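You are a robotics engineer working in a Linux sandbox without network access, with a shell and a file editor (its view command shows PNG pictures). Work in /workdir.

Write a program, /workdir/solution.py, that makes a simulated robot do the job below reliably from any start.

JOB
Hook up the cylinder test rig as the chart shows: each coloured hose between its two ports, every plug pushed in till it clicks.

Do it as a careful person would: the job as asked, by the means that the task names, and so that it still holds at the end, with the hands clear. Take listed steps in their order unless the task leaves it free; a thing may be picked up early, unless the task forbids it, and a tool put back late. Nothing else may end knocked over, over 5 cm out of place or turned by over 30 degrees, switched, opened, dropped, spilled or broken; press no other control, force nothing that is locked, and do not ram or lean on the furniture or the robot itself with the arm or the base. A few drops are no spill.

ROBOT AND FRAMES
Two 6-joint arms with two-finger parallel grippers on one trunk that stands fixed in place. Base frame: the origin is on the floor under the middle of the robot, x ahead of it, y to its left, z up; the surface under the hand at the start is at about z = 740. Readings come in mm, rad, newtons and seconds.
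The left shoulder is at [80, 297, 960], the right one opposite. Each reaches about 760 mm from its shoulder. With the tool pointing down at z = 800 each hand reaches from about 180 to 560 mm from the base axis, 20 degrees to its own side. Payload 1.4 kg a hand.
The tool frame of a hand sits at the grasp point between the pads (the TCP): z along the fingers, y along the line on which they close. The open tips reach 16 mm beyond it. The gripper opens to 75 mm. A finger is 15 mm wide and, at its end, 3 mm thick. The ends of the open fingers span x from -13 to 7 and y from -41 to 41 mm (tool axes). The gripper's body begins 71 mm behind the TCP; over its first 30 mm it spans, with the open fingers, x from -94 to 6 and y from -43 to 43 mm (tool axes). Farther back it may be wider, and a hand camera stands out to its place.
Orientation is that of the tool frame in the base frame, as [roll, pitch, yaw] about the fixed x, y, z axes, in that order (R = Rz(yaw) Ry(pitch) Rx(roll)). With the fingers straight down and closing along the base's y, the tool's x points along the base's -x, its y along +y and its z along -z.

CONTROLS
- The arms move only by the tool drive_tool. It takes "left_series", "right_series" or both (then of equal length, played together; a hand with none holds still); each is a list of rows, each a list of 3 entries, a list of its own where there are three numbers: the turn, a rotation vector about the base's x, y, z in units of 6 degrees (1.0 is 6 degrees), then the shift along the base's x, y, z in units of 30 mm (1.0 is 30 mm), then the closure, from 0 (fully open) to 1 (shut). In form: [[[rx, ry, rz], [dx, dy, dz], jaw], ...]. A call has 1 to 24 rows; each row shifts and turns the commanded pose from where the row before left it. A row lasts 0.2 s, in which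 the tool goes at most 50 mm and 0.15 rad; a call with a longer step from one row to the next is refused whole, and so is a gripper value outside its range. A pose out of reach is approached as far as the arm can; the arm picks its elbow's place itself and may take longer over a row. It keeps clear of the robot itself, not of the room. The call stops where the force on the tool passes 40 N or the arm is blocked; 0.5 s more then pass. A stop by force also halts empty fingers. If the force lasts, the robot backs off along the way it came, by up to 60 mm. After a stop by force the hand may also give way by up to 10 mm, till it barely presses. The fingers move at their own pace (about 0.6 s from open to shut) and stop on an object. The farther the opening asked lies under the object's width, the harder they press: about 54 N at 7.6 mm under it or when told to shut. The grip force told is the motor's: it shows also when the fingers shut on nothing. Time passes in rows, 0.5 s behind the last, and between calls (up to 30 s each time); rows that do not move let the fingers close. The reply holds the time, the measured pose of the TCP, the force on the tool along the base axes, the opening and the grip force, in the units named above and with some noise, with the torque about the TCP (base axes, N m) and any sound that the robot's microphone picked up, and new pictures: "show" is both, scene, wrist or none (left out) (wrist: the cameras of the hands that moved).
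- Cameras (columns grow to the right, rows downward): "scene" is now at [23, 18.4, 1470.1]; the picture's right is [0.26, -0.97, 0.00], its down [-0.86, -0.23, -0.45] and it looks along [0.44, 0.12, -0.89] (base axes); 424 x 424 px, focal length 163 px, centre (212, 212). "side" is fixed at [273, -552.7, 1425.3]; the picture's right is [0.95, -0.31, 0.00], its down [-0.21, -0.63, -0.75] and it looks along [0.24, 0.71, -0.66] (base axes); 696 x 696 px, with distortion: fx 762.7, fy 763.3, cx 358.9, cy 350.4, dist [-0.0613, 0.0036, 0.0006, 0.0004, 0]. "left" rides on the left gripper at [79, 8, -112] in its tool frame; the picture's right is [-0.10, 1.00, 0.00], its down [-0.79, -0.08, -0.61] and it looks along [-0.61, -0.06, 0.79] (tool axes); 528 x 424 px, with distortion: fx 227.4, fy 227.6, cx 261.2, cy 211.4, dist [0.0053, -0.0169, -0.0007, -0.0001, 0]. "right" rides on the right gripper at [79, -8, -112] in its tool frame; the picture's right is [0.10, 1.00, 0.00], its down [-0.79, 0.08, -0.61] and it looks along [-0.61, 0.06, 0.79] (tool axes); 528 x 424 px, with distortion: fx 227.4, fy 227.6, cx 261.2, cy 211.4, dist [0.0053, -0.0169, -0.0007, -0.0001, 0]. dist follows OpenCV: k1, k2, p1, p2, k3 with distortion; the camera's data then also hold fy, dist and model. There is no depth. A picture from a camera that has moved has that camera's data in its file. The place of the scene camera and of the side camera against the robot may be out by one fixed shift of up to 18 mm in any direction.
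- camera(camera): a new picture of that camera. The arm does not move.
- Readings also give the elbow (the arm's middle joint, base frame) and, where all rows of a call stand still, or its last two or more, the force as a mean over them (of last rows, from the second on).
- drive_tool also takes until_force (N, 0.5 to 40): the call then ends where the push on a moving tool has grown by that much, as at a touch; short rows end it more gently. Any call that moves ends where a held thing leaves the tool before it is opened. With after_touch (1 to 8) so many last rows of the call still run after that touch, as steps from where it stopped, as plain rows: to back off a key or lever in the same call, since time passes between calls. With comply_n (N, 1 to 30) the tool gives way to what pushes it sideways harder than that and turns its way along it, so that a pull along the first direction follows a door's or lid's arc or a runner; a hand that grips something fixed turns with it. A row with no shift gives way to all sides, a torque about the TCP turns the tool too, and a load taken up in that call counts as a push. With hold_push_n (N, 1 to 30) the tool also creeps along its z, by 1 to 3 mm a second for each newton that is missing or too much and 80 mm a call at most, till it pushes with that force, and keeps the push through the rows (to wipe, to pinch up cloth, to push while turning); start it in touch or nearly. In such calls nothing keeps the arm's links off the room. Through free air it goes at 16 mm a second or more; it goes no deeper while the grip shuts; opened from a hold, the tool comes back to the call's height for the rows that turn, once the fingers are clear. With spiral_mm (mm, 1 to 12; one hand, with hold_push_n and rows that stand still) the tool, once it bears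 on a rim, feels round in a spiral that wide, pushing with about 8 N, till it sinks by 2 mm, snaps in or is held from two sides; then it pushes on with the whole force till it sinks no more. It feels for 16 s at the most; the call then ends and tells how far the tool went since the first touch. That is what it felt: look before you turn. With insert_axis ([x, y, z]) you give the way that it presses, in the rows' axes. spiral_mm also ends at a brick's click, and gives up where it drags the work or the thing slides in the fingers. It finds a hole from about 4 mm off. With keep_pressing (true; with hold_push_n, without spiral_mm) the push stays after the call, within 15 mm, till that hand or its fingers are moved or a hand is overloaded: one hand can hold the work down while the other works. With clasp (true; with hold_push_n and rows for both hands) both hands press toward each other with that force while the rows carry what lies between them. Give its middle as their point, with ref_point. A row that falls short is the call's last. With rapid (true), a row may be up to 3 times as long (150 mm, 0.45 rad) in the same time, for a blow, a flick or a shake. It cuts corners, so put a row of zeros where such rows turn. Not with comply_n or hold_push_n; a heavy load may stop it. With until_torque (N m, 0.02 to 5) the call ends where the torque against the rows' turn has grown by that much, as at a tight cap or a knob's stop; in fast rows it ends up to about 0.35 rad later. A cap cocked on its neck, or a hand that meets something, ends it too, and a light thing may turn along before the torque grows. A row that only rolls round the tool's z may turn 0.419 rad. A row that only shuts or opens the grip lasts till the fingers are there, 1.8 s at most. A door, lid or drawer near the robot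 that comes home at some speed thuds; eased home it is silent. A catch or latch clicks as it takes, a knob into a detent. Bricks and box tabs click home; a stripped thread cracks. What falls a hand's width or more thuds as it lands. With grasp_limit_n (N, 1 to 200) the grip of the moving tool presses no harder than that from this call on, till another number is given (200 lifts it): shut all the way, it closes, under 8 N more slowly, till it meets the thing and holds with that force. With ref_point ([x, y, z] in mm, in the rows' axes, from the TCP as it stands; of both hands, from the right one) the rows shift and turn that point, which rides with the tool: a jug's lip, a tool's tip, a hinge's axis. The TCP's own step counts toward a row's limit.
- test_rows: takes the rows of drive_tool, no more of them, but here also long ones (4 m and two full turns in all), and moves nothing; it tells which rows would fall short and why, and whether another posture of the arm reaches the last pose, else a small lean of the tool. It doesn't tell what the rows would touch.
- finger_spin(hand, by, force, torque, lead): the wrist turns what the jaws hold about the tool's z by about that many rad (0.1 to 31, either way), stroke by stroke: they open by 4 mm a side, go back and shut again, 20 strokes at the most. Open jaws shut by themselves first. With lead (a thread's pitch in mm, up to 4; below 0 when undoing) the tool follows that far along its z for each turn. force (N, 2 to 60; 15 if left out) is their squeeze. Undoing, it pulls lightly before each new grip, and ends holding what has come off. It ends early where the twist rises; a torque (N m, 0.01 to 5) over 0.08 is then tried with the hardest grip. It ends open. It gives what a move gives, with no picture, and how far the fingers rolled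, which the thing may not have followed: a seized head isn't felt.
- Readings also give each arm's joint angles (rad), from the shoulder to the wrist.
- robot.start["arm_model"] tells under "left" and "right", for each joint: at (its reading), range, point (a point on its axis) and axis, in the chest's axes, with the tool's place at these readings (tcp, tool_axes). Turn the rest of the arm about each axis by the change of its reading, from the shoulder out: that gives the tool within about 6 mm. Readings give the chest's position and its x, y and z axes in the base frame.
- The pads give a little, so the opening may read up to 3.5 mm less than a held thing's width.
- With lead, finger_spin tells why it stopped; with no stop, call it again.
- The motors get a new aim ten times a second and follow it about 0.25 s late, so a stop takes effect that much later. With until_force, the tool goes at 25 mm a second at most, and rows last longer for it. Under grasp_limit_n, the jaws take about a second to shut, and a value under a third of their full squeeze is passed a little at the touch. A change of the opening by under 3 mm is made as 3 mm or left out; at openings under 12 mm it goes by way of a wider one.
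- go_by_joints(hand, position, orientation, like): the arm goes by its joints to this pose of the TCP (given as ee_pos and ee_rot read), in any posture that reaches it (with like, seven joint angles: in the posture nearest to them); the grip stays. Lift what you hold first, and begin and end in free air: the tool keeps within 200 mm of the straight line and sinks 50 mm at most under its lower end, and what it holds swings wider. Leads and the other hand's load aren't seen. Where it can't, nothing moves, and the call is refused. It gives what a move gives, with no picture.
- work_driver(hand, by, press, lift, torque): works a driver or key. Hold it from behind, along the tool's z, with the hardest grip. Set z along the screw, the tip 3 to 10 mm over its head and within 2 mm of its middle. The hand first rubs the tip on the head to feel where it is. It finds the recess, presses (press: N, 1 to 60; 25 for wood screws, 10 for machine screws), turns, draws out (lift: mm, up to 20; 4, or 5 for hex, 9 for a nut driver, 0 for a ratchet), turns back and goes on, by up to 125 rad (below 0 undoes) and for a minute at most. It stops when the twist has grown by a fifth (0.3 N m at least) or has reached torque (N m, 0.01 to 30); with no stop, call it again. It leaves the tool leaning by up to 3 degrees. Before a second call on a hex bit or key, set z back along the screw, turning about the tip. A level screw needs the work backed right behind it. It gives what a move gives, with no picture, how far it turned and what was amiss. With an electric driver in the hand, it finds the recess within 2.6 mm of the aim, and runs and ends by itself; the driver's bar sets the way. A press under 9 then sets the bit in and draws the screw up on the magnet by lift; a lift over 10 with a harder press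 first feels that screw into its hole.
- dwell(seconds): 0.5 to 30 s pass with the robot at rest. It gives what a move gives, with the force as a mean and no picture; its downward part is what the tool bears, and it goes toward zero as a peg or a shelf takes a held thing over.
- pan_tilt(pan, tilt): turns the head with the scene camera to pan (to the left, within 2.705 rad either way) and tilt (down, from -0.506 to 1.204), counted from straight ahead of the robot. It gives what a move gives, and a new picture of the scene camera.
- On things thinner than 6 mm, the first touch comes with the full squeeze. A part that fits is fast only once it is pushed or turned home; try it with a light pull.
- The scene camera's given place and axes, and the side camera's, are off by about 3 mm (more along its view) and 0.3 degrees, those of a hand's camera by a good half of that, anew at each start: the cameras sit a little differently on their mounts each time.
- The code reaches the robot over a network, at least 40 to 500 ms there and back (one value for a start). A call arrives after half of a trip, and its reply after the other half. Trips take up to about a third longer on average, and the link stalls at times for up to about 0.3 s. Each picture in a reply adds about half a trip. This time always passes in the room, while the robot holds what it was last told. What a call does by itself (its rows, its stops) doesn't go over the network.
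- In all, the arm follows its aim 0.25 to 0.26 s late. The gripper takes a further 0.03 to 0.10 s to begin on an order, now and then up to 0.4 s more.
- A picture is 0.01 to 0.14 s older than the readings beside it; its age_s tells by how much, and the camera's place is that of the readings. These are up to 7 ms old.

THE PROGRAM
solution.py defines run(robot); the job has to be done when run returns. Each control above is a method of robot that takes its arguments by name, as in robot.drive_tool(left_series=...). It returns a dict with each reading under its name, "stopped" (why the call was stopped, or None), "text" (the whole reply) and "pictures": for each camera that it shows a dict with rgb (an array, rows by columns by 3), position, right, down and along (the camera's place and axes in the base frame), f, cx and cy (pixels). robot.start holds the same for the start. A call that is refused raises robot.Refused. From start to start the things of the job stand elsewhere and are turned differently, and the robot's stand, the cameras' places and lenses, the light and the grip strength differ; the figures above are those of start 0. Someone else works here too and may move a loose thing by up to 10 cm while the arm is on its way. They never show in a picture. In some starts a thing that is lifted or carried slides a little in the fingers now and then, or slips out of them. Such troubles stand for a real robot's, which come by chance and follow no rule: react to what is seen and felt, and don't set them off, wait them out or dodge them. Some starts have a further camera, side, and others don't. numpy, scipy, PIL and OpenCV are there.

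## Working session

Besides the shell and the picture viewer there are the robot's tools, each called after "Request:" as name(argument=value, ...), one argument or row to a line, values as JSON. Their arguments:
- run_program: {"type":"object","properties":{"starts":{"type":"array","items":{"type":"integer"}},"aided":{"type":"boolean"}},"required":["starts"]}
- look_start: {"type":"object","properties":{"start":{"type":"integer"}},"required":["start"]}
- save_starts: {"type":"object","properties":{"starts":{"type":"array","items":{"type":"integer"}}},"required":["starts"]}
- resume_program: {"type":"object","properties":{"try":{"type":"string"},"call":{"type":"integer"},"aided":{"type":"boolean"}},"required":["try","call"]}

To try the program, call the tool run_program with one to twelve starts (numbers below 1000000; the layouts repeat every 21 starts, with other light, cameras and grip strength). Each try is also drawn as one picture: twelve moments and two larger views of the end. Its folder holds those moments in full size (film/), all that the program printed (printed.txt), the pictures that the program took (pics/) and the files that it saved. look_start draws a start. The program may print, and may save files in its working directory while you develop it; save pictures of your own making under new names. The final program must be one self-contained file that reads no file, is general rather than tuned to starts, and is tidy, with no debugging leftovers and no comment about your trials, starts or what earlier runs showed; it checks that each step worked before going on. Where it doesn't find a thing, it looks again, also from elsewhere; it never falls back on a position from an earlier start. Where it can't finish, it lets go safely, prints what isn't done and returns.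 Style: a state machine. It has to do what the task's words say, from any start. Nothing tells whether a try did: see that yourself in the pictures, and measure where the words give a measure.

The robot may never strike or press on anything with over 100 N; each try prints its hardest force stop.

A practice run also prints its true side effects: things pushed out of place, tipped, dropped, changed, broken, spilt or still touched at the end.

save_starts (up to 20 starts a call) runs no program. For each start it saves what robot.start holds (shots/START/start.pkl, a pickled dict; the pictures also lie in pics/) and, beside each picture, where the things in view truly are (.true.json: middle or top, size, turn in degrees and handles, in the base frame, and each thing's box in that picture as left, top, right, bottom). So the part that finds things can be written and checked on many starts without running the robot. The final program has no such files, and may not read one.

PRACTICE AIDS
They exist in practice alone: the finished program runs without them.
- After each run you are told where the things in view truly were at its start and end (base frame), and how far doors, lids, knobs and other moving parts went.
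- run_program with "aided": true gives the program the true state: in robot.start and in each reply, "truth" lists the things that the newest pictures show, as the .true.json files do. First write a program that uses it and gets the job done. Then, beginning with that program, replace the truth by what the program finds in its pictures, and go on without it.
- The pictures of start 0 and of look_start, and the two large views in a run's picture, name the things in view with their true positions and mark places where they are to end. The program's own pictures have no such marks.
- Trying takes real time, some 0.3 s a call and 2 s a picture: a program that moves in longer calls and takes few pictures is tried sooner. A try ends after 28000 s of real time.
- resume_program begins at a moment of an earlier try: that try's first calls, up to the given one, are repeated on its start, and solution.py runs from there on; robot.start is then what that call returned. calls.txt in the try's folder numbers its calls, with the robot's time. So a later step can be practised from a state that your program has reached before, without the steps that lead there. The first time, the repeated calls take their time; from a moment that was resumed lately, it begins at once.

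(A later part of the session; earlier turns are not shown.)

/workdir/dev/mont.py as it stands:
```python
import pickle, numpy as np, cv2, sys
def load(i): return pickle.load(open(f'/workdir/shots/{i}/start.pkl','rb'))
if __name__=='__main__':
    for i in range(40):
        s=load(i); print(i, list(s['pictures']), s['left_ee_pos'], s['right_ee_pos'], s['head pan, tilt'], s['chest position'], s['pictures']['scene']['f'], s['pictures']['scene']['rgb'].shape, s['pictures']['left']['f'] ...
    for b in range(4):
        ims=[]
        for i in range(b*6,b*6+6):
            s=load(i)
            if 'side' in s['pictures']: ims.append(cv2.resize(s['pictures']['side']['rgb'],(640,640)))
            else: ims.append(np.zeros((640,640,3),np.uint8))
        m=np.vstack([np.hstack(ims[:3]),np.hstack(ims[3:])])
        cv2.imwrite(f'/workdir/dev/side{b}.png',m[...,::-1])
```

View /workdir/dev/side0.png

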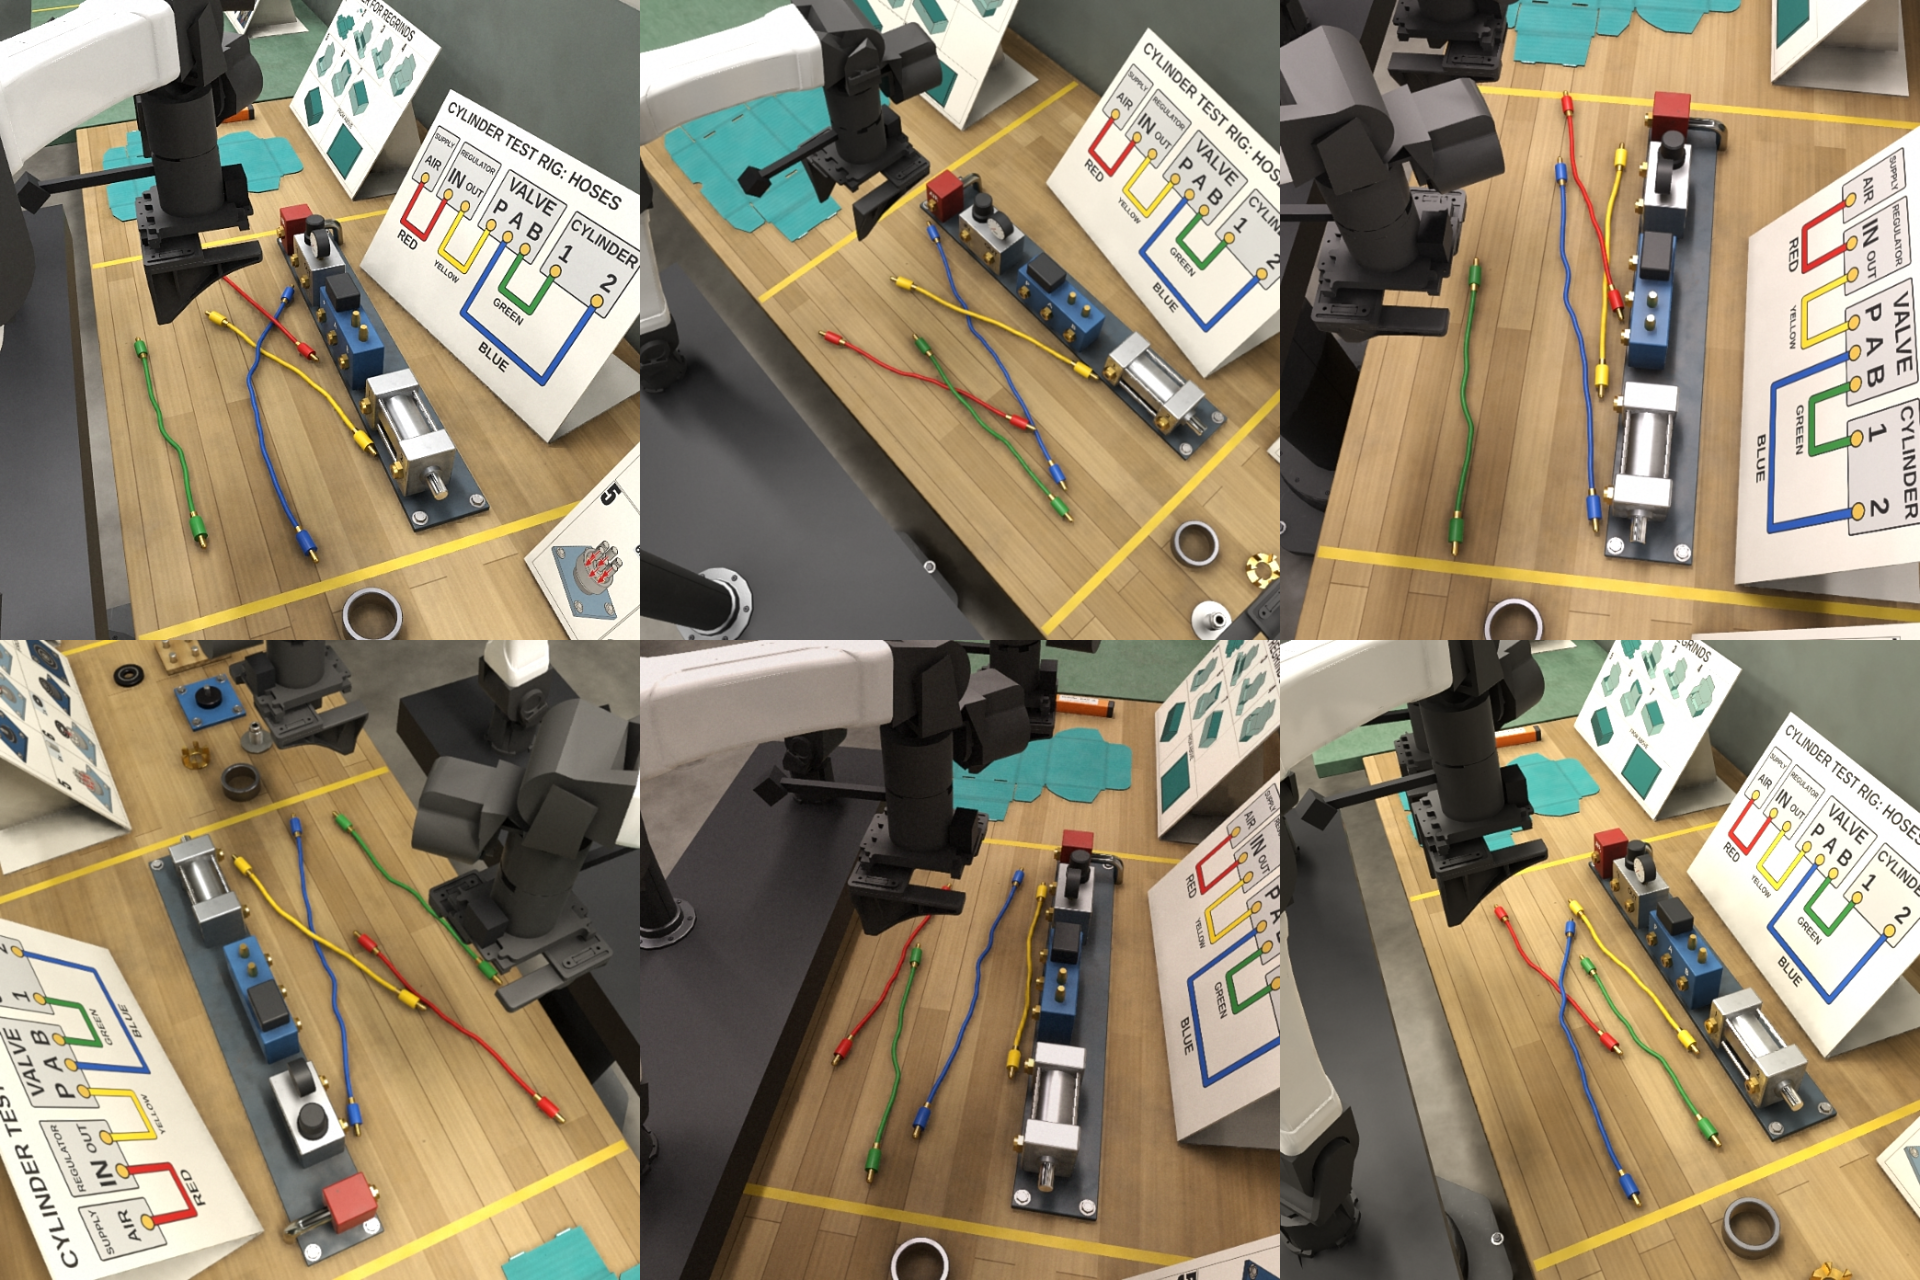

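View /workdir/dev/side1.png

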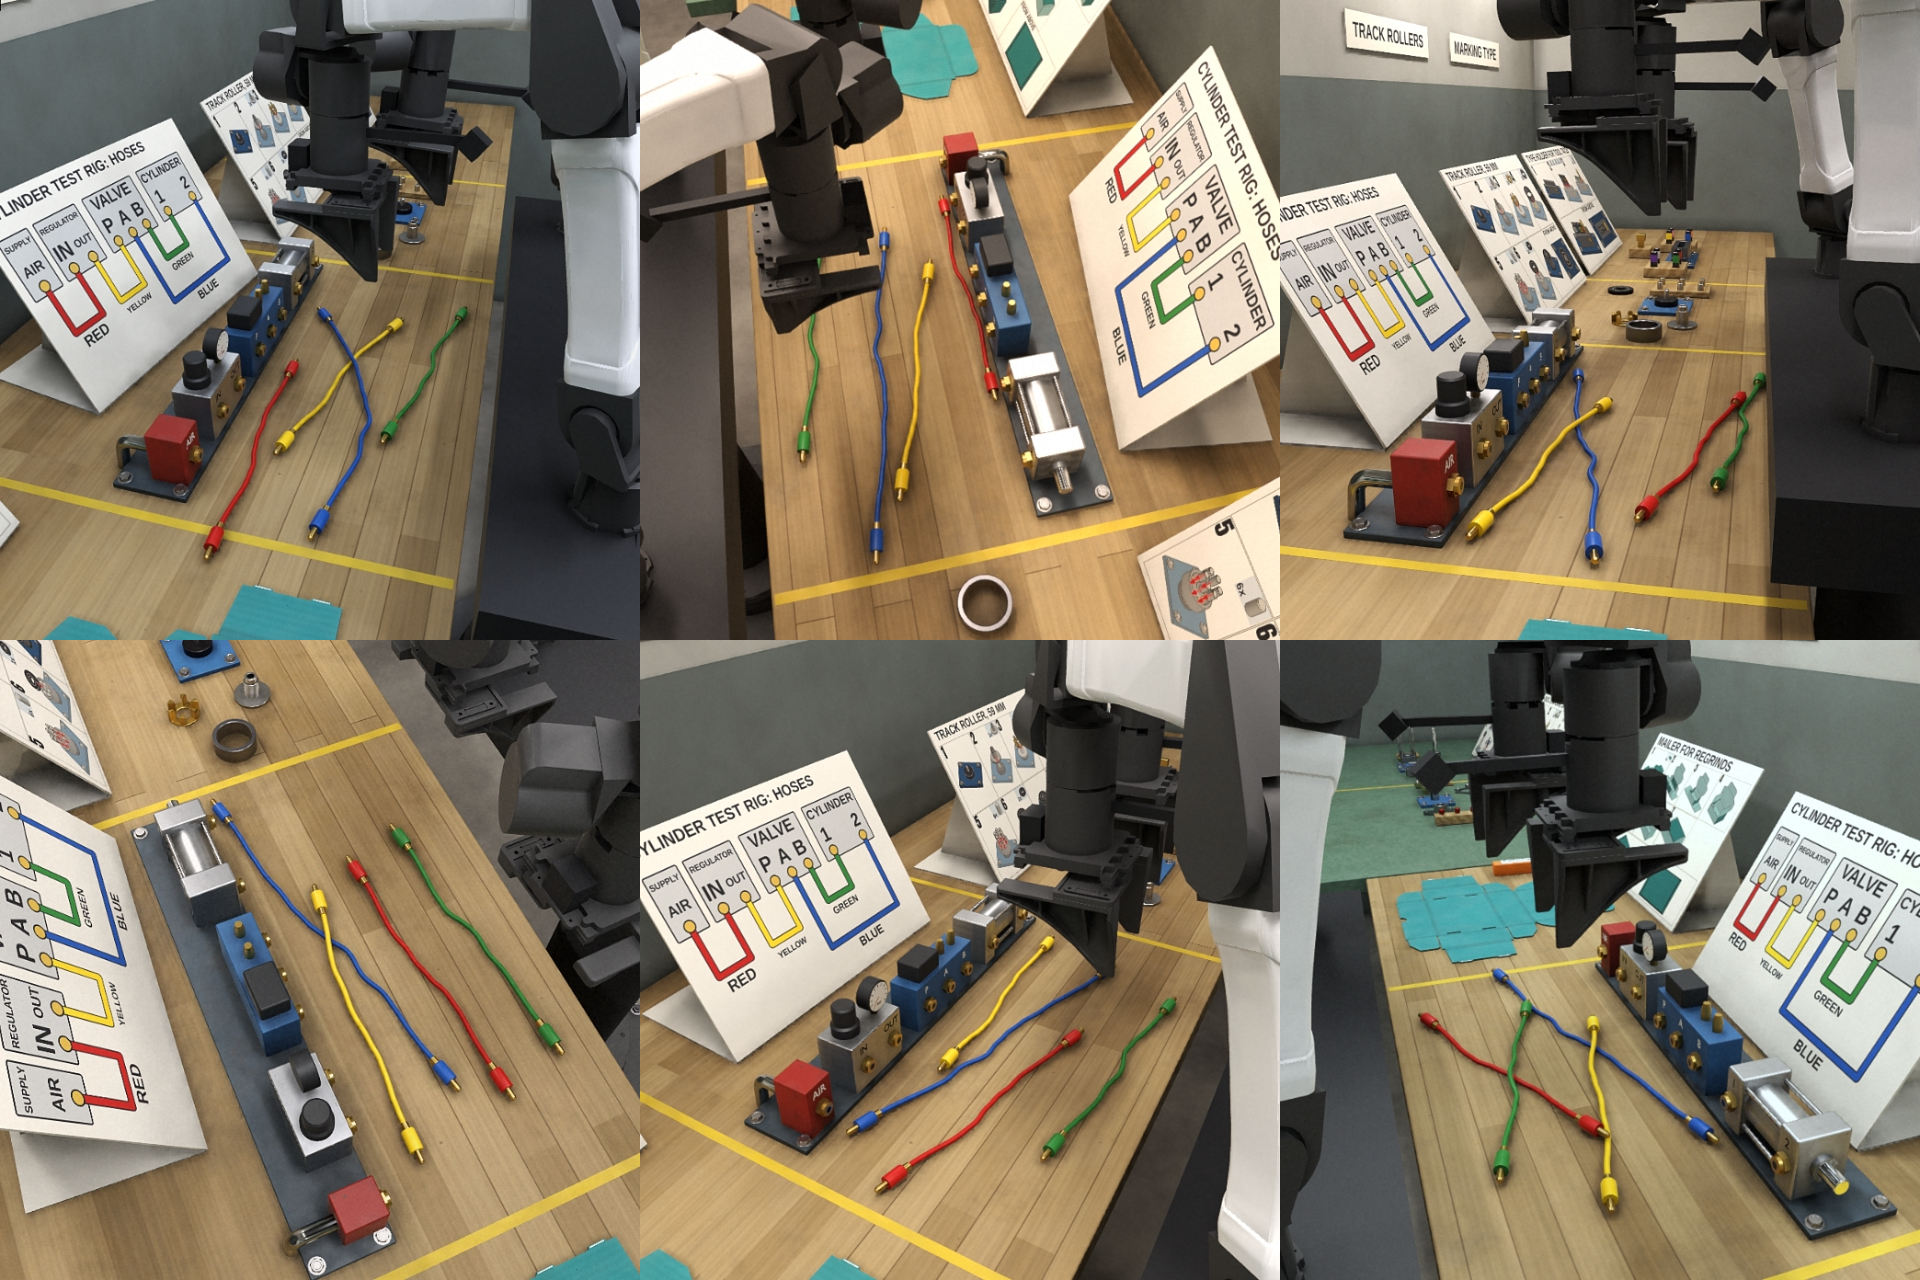

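View /workdir/dev/side2.png

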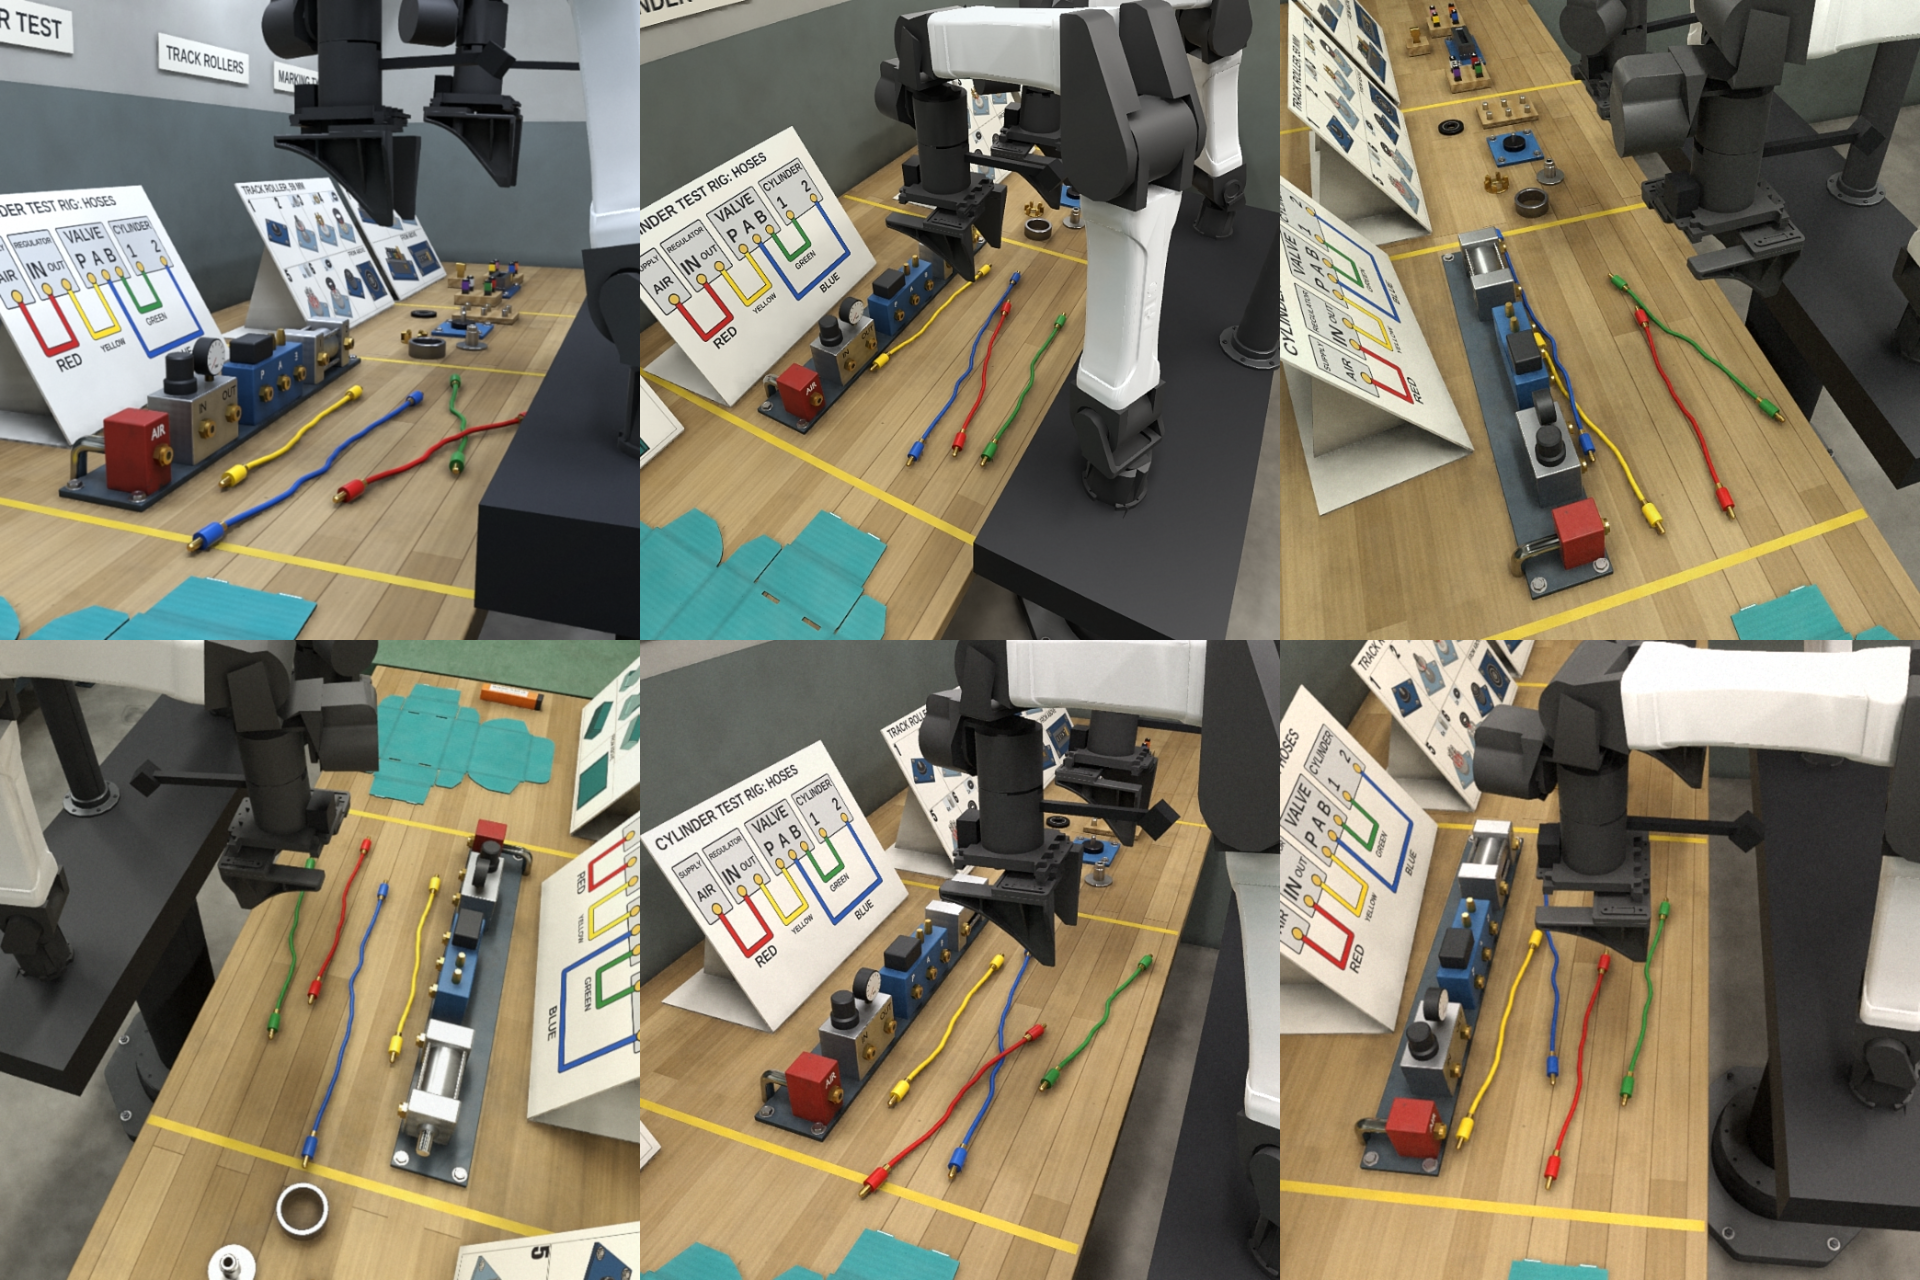

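View /workdir/dev/side3.png

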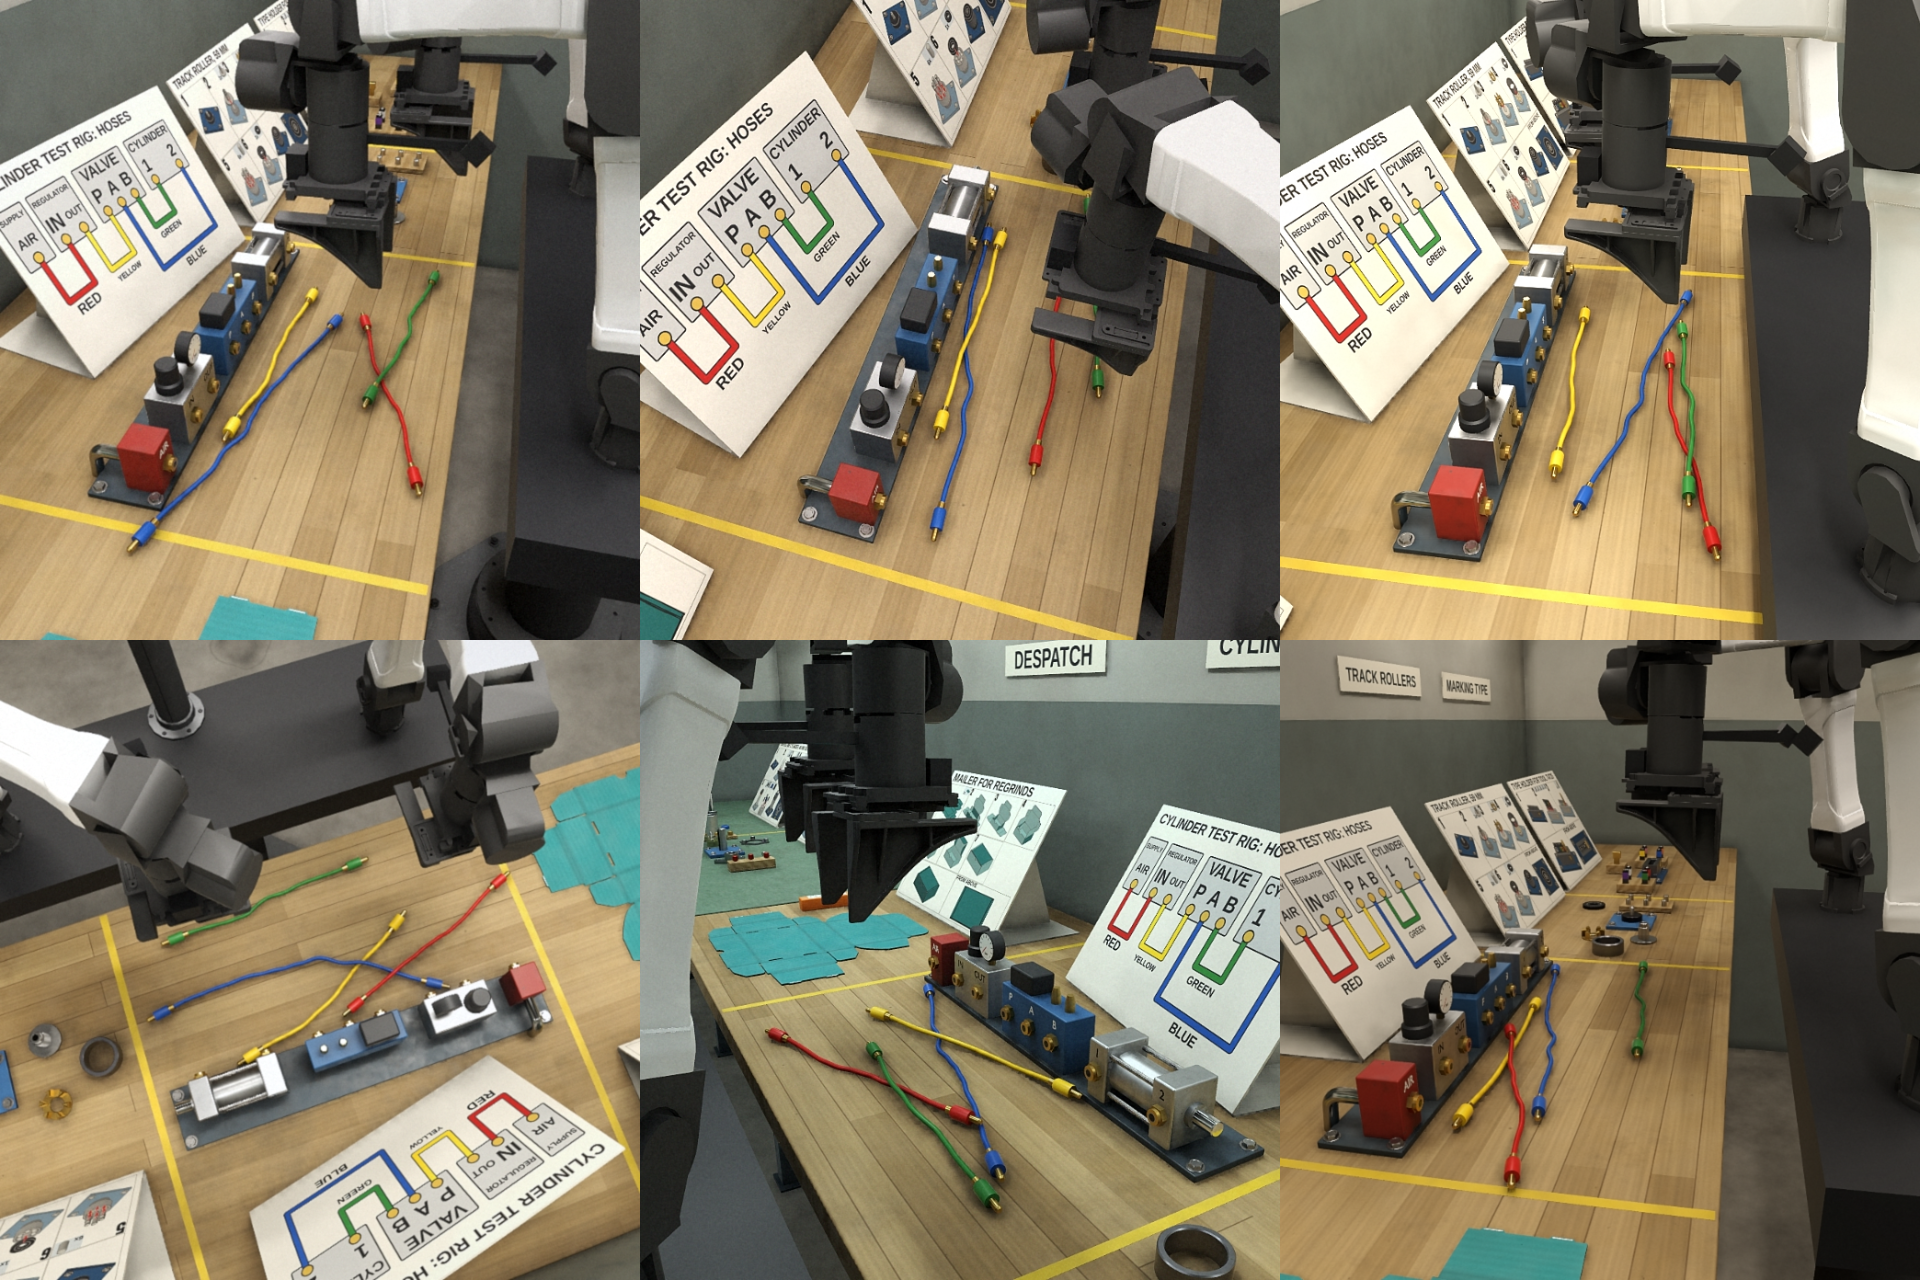

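```bash
cd /workdir; cat > dev/tr.py <<'E'
import json,glob
names=set()
for i in range(40):
    seen={}
    for f in glob.glob(f'shots/{i}/pics/*.true.json'):
        for t in json.load(open(f))['things']:
            names.add(t['name'])
            if 'hose plug' in t['name']:
                seen[(t['name'][0],tuple(int(v) for v in t['centre']))]=(t['yaw'])
    print(i,' '.join(f"{k[0]}{k[1][0]},{k[1][1]},{k[1][2]-740}/{int(v)}" for k,v in sorted(seen.items())))
print(names)
E
python3 dev/tr.py
```

```text
0 b368,-168,8/-171 b462,247,8/-33 g235,197,7/-178 g260,-114,7/5 r338,406,7/-158 r454,116,8/22 y349,226,7/-146 y475,-57,7/15
1 b385,-133,8/169 b515,289,7/-20 g356,-168,8/175 g372,143,8/-2 r278,243,7/-160 r399,-44,9/9 y419,246,7/25 y524,-47,8/-167
2 b426,191,7/9 b519,-241,7/10 g342,29,7/-176 g376,-281,7/6 r419,305,7/-166 r517,8,8/40 y501,222,8/0 y510,-90,8/-177
3 b358,-363,7/-26 b461,67,7/-16 g220,-38,7/-169 g292,-341,7/13 r245,153,7/13 r348,-142,7/16 y332,-43,8/-154 y455,-328,7/19
4 b318,-153,7/-8 b377,285,7/-8 g256,97,7/-179 g276,-214,7/4 r199,-75,7/-12 r270,229,7/-13 y413,-56,7/179 y417,256,7/-1
5 b356,-327,7/-178 b446,99,8/-18 g441,14,7/-179 g471,-297,7/6 r357,175,7/-173 r415,-132,7/16 y471,141,7/7 y510,-168,7/-173
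6 b331,290,8/170 b437,-120,7/40 g225,-179,7/-11 g286,127,7/164 r431,343,7/3 r443,31,7/180 y322,-120,7/157 y406,179,7/-11
7 b300,-279,7/-10 b375,157,7/-10 g231,-142,7/-9 g283,166,7/168 r472,-110,7/1 r473,202,7/0 y339,-214,7/163 y427,85,7/-17
8 b305,332,7/13 b412,-97,7/-163 g168,-122,7/-9 g207,187,7/-8 r194,-44,7/-19 r271,259,7/-15 y358,7,8/3 y411,314,7/172
9 b410,162,7/13 b510,-269,7/-162 g285,170,7/-176 g318,-140,7/6 r359,193,7/6 r389,-117,7/7 y449,-96,8/8 y476,214,7/177
10 b376,-291,7/-18 b506,132,7/-18 g271,-251,7/-6 g307,59,7/171 r360,-123,7/-12 r433,180,7/-13 y478,-8,7/1 y485,-320,7/-180
11 b340,302,7/14 b460,-123,7/-162 g254,-108,8/161 g351,189,8/-23 r224,201,7/-156 r356,-82,9/-14 y339,-180,7/164 y423,121,8/2
12 b350,-111,7/-7 b400,328,7/-7 g249,92,7/-170 g321,-211,7/14 r203,-86,7/-30 r325,199,8/162 y430,-105,7/177 y441,207,7/-2
13 b324,301,7/6 b373,-138,7/6 g234,254,7/-179 g250,-58,7/3 r278,258,7/13 r349,-45,7/15 y438,-134,7/173 y470,176,7/-6
14 b462,235,8/19 b479,-207,7/-175 g220,260,7/-162 g326,-33,7/20 r320,48,7/-1 r333,360,7/-2 y420,351,7/-171 y475,44,7/9
15 b418,45,7/2 b437,-397,7/2 g288,65,7/-173 g336,-243,7/9 r364,138,7/2 r372,-174,7/3 y494,82,7/1 y503,-230,7/-179
16 b381,221,7/-172 b439,-217,7/7 g265,-247,7/-11 g326,59,7/166 r369,-23,8/-1 r451,278,7/166 y475,-164,7/177 y487,148,7/-2
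17 b424,246,7/8 b493,-190,7/8 g296,-43,7/-6 g329,267,7/172 r376,68,7/-4 r405,379,7/-5 y479,31,7/172 y515,341,7/-7
18 b424,8,7/-15 b538,436,7/-15 g294,-148,7/-7 g342,161,8/115 r264,289,7/-159 r381,0,7/21 y477,-52,7/175 y500,259,7/-5
19 b420,204,7/-7 b475,-233,7/-4 g274,-28,7/-170 g341,-333,7/12 r329,97,7/4 r351,-215,7/6 y453,82,8/4 y455,-230,8/177
20 b248,-275,7/-14 b344,157,7/-15 g230,128,8/21 g251,-183,8/-173 r203,196,7/15 r265,-109,7/-171 y383,106,7/3 y399,-205,7/-178
21 b368,-168,8/-171 b462,247,8/-33 g235,197,7/-178 g260,-114,7/5 r338,406,7/-158 r454,116,8/22 y349,226,7/-146 y475,-57,7/15
22 b385,-133,8/169 b515,289,7/-20 g356,-168,8/175 g372,143,8/-2 r278,243,7/-160 r399,-44,9/9 y419,246,7/25 y524,-47,8/-167
23 b426,191,7/9 b519,-241,7/10 g342,29,7/-176 g376,-281,7/6 r419,305,7/-167 r517,8,8/39 y501,222,8/0 y510,-90,8/-177
24 b358,-363,7/-26 b461,67,7/-16 g220,-38,7/-169 g292,-341,7/13 r245,153,7/13 r348,-142,7/16 y332,-43,8/-154 y455,-328,7/19
25 b318,-153,7/-8 b377,285,7/-8 g256,97,7/-179 g276,-214,7/4 r199,-75,7/-12 r270,229,7/-13 y413,-56,7/179 y417,256,7/-1
26 b356,-327,7/-178 b446,100,8/-18 g441,14,7/-179 g471,-297,7/6 r357,175,7/-173 r415,-131,7/16 y471,142,7/7 y510,-168,7/-173
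27 b331,290,8/170 b437,-120,7/40 g225,-179,7/-11 g286,127,7/164 r431,342,7/3 r443,31,7/180 y322,-120,7/157 y406,179,7/-11
28 b300,-279,7/-10 b375,157,7/-10 g231,-142,7/-9 g283,166,7/168 r472,-109,7/2 r473,203,7/0 y339,-214,7/163 y427,86,7/-17
29 b305,332,7/13 b412,-97,7/-163 g168,-122,7/-9 g207,187,7/-8 r194,-44,7/-19 r271,259,7/-15 y358,7,8/3 y411,314,7/172
30 b410,162,7/13 b510,-268,7/-162 g285,170,7/-176 g318,-140,7/6 r359,193,7/6 r389,-117,7/7 y449,-96,8/8 y476,215,7/177
31 b376,-291,7/-18 b506,132,7/-18 g271,-251,7/-6 g307,59,7/171 r360,-123,7/-12 r433,180,7/-13 y478,-8,7/1 y485,-320,7/-180
32 b340,302,7/14 b460,-123,7/-162 g254,-108,8/161 g351,189,8/-23 r224,201,7/-156 r356,-82,9/-14 y339,-180,7/164 y423,121,8/2
33 b350,-111,7/-7 b400,328,7/-7 g249,92,7/-170 g321,-211,7/14 r203,-86,7/-30 r325,199,8/163 y430,-105,7/177 y441,207,7/-2
34 b324,301,7/6 b373,-138,7/6 g234,254,7/-179 g250,-58,7/3 r279,258,7/13 r349,-46,7/15 y438,-134,7/173 y471,176,7/-6
35 b462,235,8/19 b479,-207,7/-175 g220,260,7/-162 g326,-33,7/20 r320,48,7/-1 r333,360,7/-2 y420,351,7/-171 y475,44,7/9
36 b418,45,7/2 b437,-397,7/2 g288,66,7/-173 g336,-243,7/9 r364,138,7/2 r372,-174,7/3 y493,82,7/1 y503,-230,7/-179
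37 b381,221,7/-172 b439,-217,7/7 g265,-247,7/-11 g326,59,7/166 r369,-23,8/-1 r451,278,7/166 y475,-164,7/177 y487,148,7/-2
38 b424,246,7/8 b493,-190,7/8 g296,-43,7/-6 g329,267,7/172 r376,68,7/-4 r405,379,7/-5 y479,31,7/172 y515,341,7/-7
39 b424,8,7/-15 b538,436,7/-15 g294,-147,7/-7 g342,161,8/115 r264,289,7/-159 r381,0,7/21 y477,-52,7/175 y500,260,7/-5
{'yellow air hose', 'flanged inner race', 'red hose plug', 'red air hose', 'yellow hose plug', 'blue hose plug', 'hose chart', 'teal mailer right back ear', 'teal mailer right outer wall', 'blue air hose', 'teal mailer right inner wall', 'brass cage', 'teal mailer right front ear', 'steel tyre', 'green air hose', 'teal mailer front wall', 'green hose plug', 'teal mailer right wall top'}
```

```bash
cd /workdir; cat > dev/base.py <<'E'
import numpy as np, cv2, pickle, time
from scipy.spatial.transform import Rotation as Rot

def rv(v): return Rot.from_rotvec(v).as_matrix()
def logR(R): return Rot.from_matrix(R).as_rotvec()
def rpy(a): return Rot.from_euler('xyz', a).as_matrix()
def tool_R(yaw, pitch, roll=0.0):
    """fingers down, leaning forward by pitch, forward = yaw"""
    return rv([0,0,yaw]) @ rv([roll,0,0]) @ rv([0,-pitch,0]) @ np.diag([-1.,1.,-1.])

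class Kin:
    J=[0,1,3,4,5,6]
    def __init__(s, model, chest):
        s.q0=np.array(model['at'])[s.J]; s.pts=np.array(model['point'])[s.J]+chest
        a=np.array(model['axis'])[s.J]; s.ax=a/np.linalg.norm(a,axis=1)[:,None]
        s.rng=np.array(model['range'])[s.J]
        u,_,vt=np.linalg.svd(np.array(model['tool_axes']).T); s.R0=u@vt
        s.p0=np.array(model['tcp'])+chest
        s.K=[np.array([[0,-z,y],[z,0,-x],[-y,x,0]]) for x,y,z in s.ax]; s.K2=[k@k for k in s.K]
    def fk(s,q,jac=False):
        R=np.eye(3); t=np.zeros(3); P=np.empty((6,3)); A=np.empty((6,3))
        for i in range(6):
            P[i]=R@s.pts[i]+t; A[i]=R@s.ax[i]
            d=q[i]-s.q0[i]
            Ri=np.eye(3)+np.sin(d)*s.K[i]+(1-np.cos(d))*s.K2[i]
            R=R@Ri; t=P[i]-R@s.pts[i]
        p=R@s.p0+t; Rt=R@s.R0
        if jac: return p,Rt,np.vstack([np.cross(A,p-P).T,A.T]),P
        return p,Rt
    def ik(s,p,R,q,it=40,clip=True):
        q=np.array(q,float)
        for _ in range(it):
            pp,RR,J,_=s.fk(q,True)
            e=np.r_[p-pp,200*logR(R@RR.T)]; J[3:]*=200
            if np.abs(e).max()<0.05: break
            dq=np.linalg.solve(J.T@J+25*np.eye(6),J.T@e)
            q+=dq*min(1,0.5/np.abs(dq).max())
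            if clip: q=np.clip(q,s.rng[:,0],s.rng[:,1])
        return q,np.linalg.norm(e)
E
cat > dev/k1.py <<'E'
from base import *
from mont import load
np.set_printoptions(precision=2,suppress=True,linewidth=150)
s=load(0)
for h in ('left','right'):
    k=Kin(s['arm_model'][h],np.array(s['chest position']))
    for i in (1,26,3):
        t=load(i); q=np.array(t[h+'_joint angles'])[k.J]
        p,R=k.fk(q); print(h,p-t[h+'_ee_pos'],np.degrees(logR(R@rpy(t[h+'_ee_rot']).T)))
k=Kin(s['arm_model']['left'],np.array(s['chest position']))
p,R,J,P=k.fk(k.q0,True); print((P-p)@R); print(k.ax@R)
q0=np.array([0,0.8,1.0,0.8,1.57,0])
for pitch in (0,20,30,40):
  print('pitch',pitch)
  for y in (-250,-150,0,150,300):
    for x in (450,550):
        q,e=k.ik(np.array([x,y,775.]),tool_R(0,np.radians(pitch)),q0)
        print(x,y,q,round(e,1))
E
cd dev; python3 k1.py
```

```text
left [ 0.14 -0.02  0.41] [-0.03 -0.11 -0.14]
left [ 0.12 -0.12  0.17] [ 0.02 -0.04 -0.09]
left [ 0.12 -0.29 -0.08] [-0.03  0.07 -0.02]
right [0.08 0.17 0.06] [-0.02  0.03  0.03]
right [-0.08  0.1   0.11] [ 0.04 -0.03 -0.03]
right [0.31 0.4  0.14] [ 0.03 -0.07  0.02]
[[ 240.51   34.89  111.43]
 [ 220.15   32.46   70.78]
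 [ 201.6    31.76 -192.6 ]
 [ -44.04    0.44 -240.35]
 [ -83.13   -5.02 -166.35]
 [ -44.02   -0.03 -131.04]]
[[ 0.01 -0.    1.  ]
 [-0.13  0.99  0.01]
 [-0.13  0.99  0.01]
 [-0.13  0.99  0.01]
 [-0.99 -0.13 -0.  ]
 [ 0.   -0.   -1.  ]]
pitch 0
450 -250 [0.9  1.59 0.03 1.49 1.57 0.91] 164.3
550 -250 [0.8  1.35 0.53 1.21 1.58 0.8 ] 224.6
450 -150 [0.8  1.58 0.03 1.51 1.57 0.81] 92.4
550 -150 [0.7  1.34 0.53 1.23 1.57 0.7 ] 159.3
450 0 [0.6  1.32 0.53 1.29 1.57 0.6 ] 0.0
550 0 [0.51 1.33 0.53 1.26 1.57 0.51] 77.8
450 150 [0.33 0.92 1.32 0.9  1.57 0.33] 0.0
550 150 [0.27 1.32 0.53 1.28 1.57 0.27] 23.0
450 300 [0.   0.83 1.5  0.82 1.57 0.  ] 0.0
550 300 [0.   1.46 0.24 1.44 1.57 0.  ] 0.5
pitch 20
450 -250 [0.97 1.49 0.21 1.15 1.86 0.93] 107.7
550 -250 [0.86 1.59 0.03 1.25 1.83 0.82] 173.2
450 -150 [0.88 1.32 0.53 1.05 1.84 0.84] 36.4
550 -150 [0.76 1.58 0.03 1.25 1.81 0.73] 101.7
450 0 [0.68 0.92 1.32 0.63 1.79 0.65] 0.0
550 0 [0.56 1.41 0.34 1.09 1.75 0.54] 27.5
450 150 [0.38 0.65 1.82 0.35 1.7  0.36] 0.0
550 150 [0.31 0.97 1.21 0.62 1.67 0.29] 0.0
450 300 [0.   0.56 1.98 0.25 1.57 0.  ] 0.0
550 300 [0.   0.88 1.39 0.52 1.57 0.  ] 0.0
pitch 30
450 -250 [1.01 1.34 0.53 0.94 2.01 0.94] 91.3
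550 -250 [0.89 1.6  0.03 1.13 1.97 0.81] 145.8
450 -150 [0.92 1.58 0.03 1.2  1.98 0.85] 10.0
550 -150 [0.79 1.59 0.03 1.12 1.93 0.72] 72.6
450 0 [0.72 0.82 1.54 0.37 1.91 0.65] 0.0
550 0 [0.59 1.14 0.92 0.64 1.85 0.53] 0.0
450 150 [0.41 0.57 2.02 0.07 1.77 0.36] 0.0
550 150 [0.33 0.84 1.5  0.29 1.73 0.28] 0.0
450 300 [ 0.    0.48  2.18 -0.04  1.57  0.  ] 0.0
550 300 [0.   0.76 1.67 0.19 1.57 0.  ] 0.0
pitch 40
450 -250 [1.05 1.29 0.69 0.71 2.15 0.9 ] 63.6
550 -250 [0.92 1.57 0.12 0.94 2.1  0.78] 122.2
450 -150 [0.96 1.25 0.75 0.69 2.12 0.83] 0.0
550 -150 [0.82 1.37 0.53 0.71 2.06 0.69] 42.3
450 0 [0.76 0.76 1.73 0.11 2.03 0.63] 0.0
550 0 [0.62 1.01 1.24 0.29 1.96 0.5 ] 0.0
450 150 [ 0.44  0.52  2.2  -0.23  1.85  0.35] 0.0
550 150 [ 0.35  0.77  1.74 -0.03  1.79  0.27] 0.0
450 300 [ 0.    0.44  2.37 -0.36  1.57  0.  ] 0.0
550 300 [ 0.    0.69  1.89 -0.14  1.57  0.  ] 0.0
```

```bash
cd /workdir; cat > dev/hand.py <<'E'

class Hand:
    def __init__(s, robot, name, log):
        s.robot=robot; s.name=name; s.log=log
        st=robot.start
        s.jaw=1-st[name+'_width']/75 if st[name+'_width']<70 else 0
        s.read(st); s.cp=s.p.copy(); s.cR=s.R.copy()
    def read(s,r):
        n=s.name; s.r=r
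        s.p=np.array(r[n+'_ee_pos']); s.R=rpy(r[n+'_ee_rot']); s.q=np.array(r[n+'_joint angles'])[Kin.J]
        s.F=np.array(r[n+'_wrist_force']); s.w=r[n+'_width']
    def rows(s,dp,dr,step=40,astep=0.13,n=None):
        n=n or max(1,int(np.ceil(max(np.linalg.norm(dp)/step,np.linalg.norm(dr)/astep))))
        return [[list(dr/n/np.radians(6)),list(dp/n/30),s.jaw] for _ in range(n)]
    def drive(s,rows,show='none',**kw):
        r=s.robot.drive_tool(**{s.name+'_series':rows},show=show,**kw); s.read(r); s.log.append(r); return r
    def to(s,p,R,show='none',step=40,**kw):
        p=np.array(p,float)
        r=s.drive(s.rows(p-s.cp,logR(R@s.cR.T),step),show,**kw)
        s.cp=p; s.cR=R
        print(s.name,'cmd',p.round(1),'err',(s.p-p).round(1),np.degrees(logR(s.R@R.T)).round(2),'F',s.F,'t',r['time_s'],r['stopped'])
        return r
E
cat > dev/e1.py <<'E'

def run(robot):
    log=[]
    L=Hand(robot,'left',log); Rr=Hand(robot,'right',log)
    D=np.radians
    try:
        r=Rr.to([300,-200,980],tool_R(0,0)); print(r['text']); print({k:type(v) for k,v in r.items()})
        for i in range(3): Rr.to([300,-200,980],tool_R(0,0))
        for y in (300,200,100):
            L.to([400,y,880],tool_R(0,D(30)),'wrist')
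        for y in (100,200,300):
            L.to([430,y,820],tool_R(0,D(30)),'wrist')
        for i in range(2): L.to([430,300,820],tool_R(0,D(30)))
        for i in range(1,5): L.to([430,300+i,820],tool_R(0,D(30)))
        for i in range(1,5): L.to([430,304,820+i],tool_R(0,D(30)))
        for i in range(1,5): L.to([430+i,304,824],tool_R(0,D(30)))
        L.to([430,330,820],tool_R(D(-30),D(30)),'wrist')
        L.to([400,330,950],tool_R(0,D(30)),'wrist')
        for y in (-100,0):
            Rr.to([400,y,880],tool_R(0,D(30)),'wrist')
        for y in (50,-50,-120):
            Rr.to([430,y,820],tool_R(0,D(30)),'wrist')
        Rr.to([430,-120,820],tool_R(D(30),D(30)),'wrist')
        r=robot.camera(camera='side'); log.append(r); print(r['text'])
    finally:
        pickle.dump(log,open('log.pkl','wb'))
E
cat dev/base.py dev/hand.py dev/e1.py > solution.py
```

```text
(no output)
```

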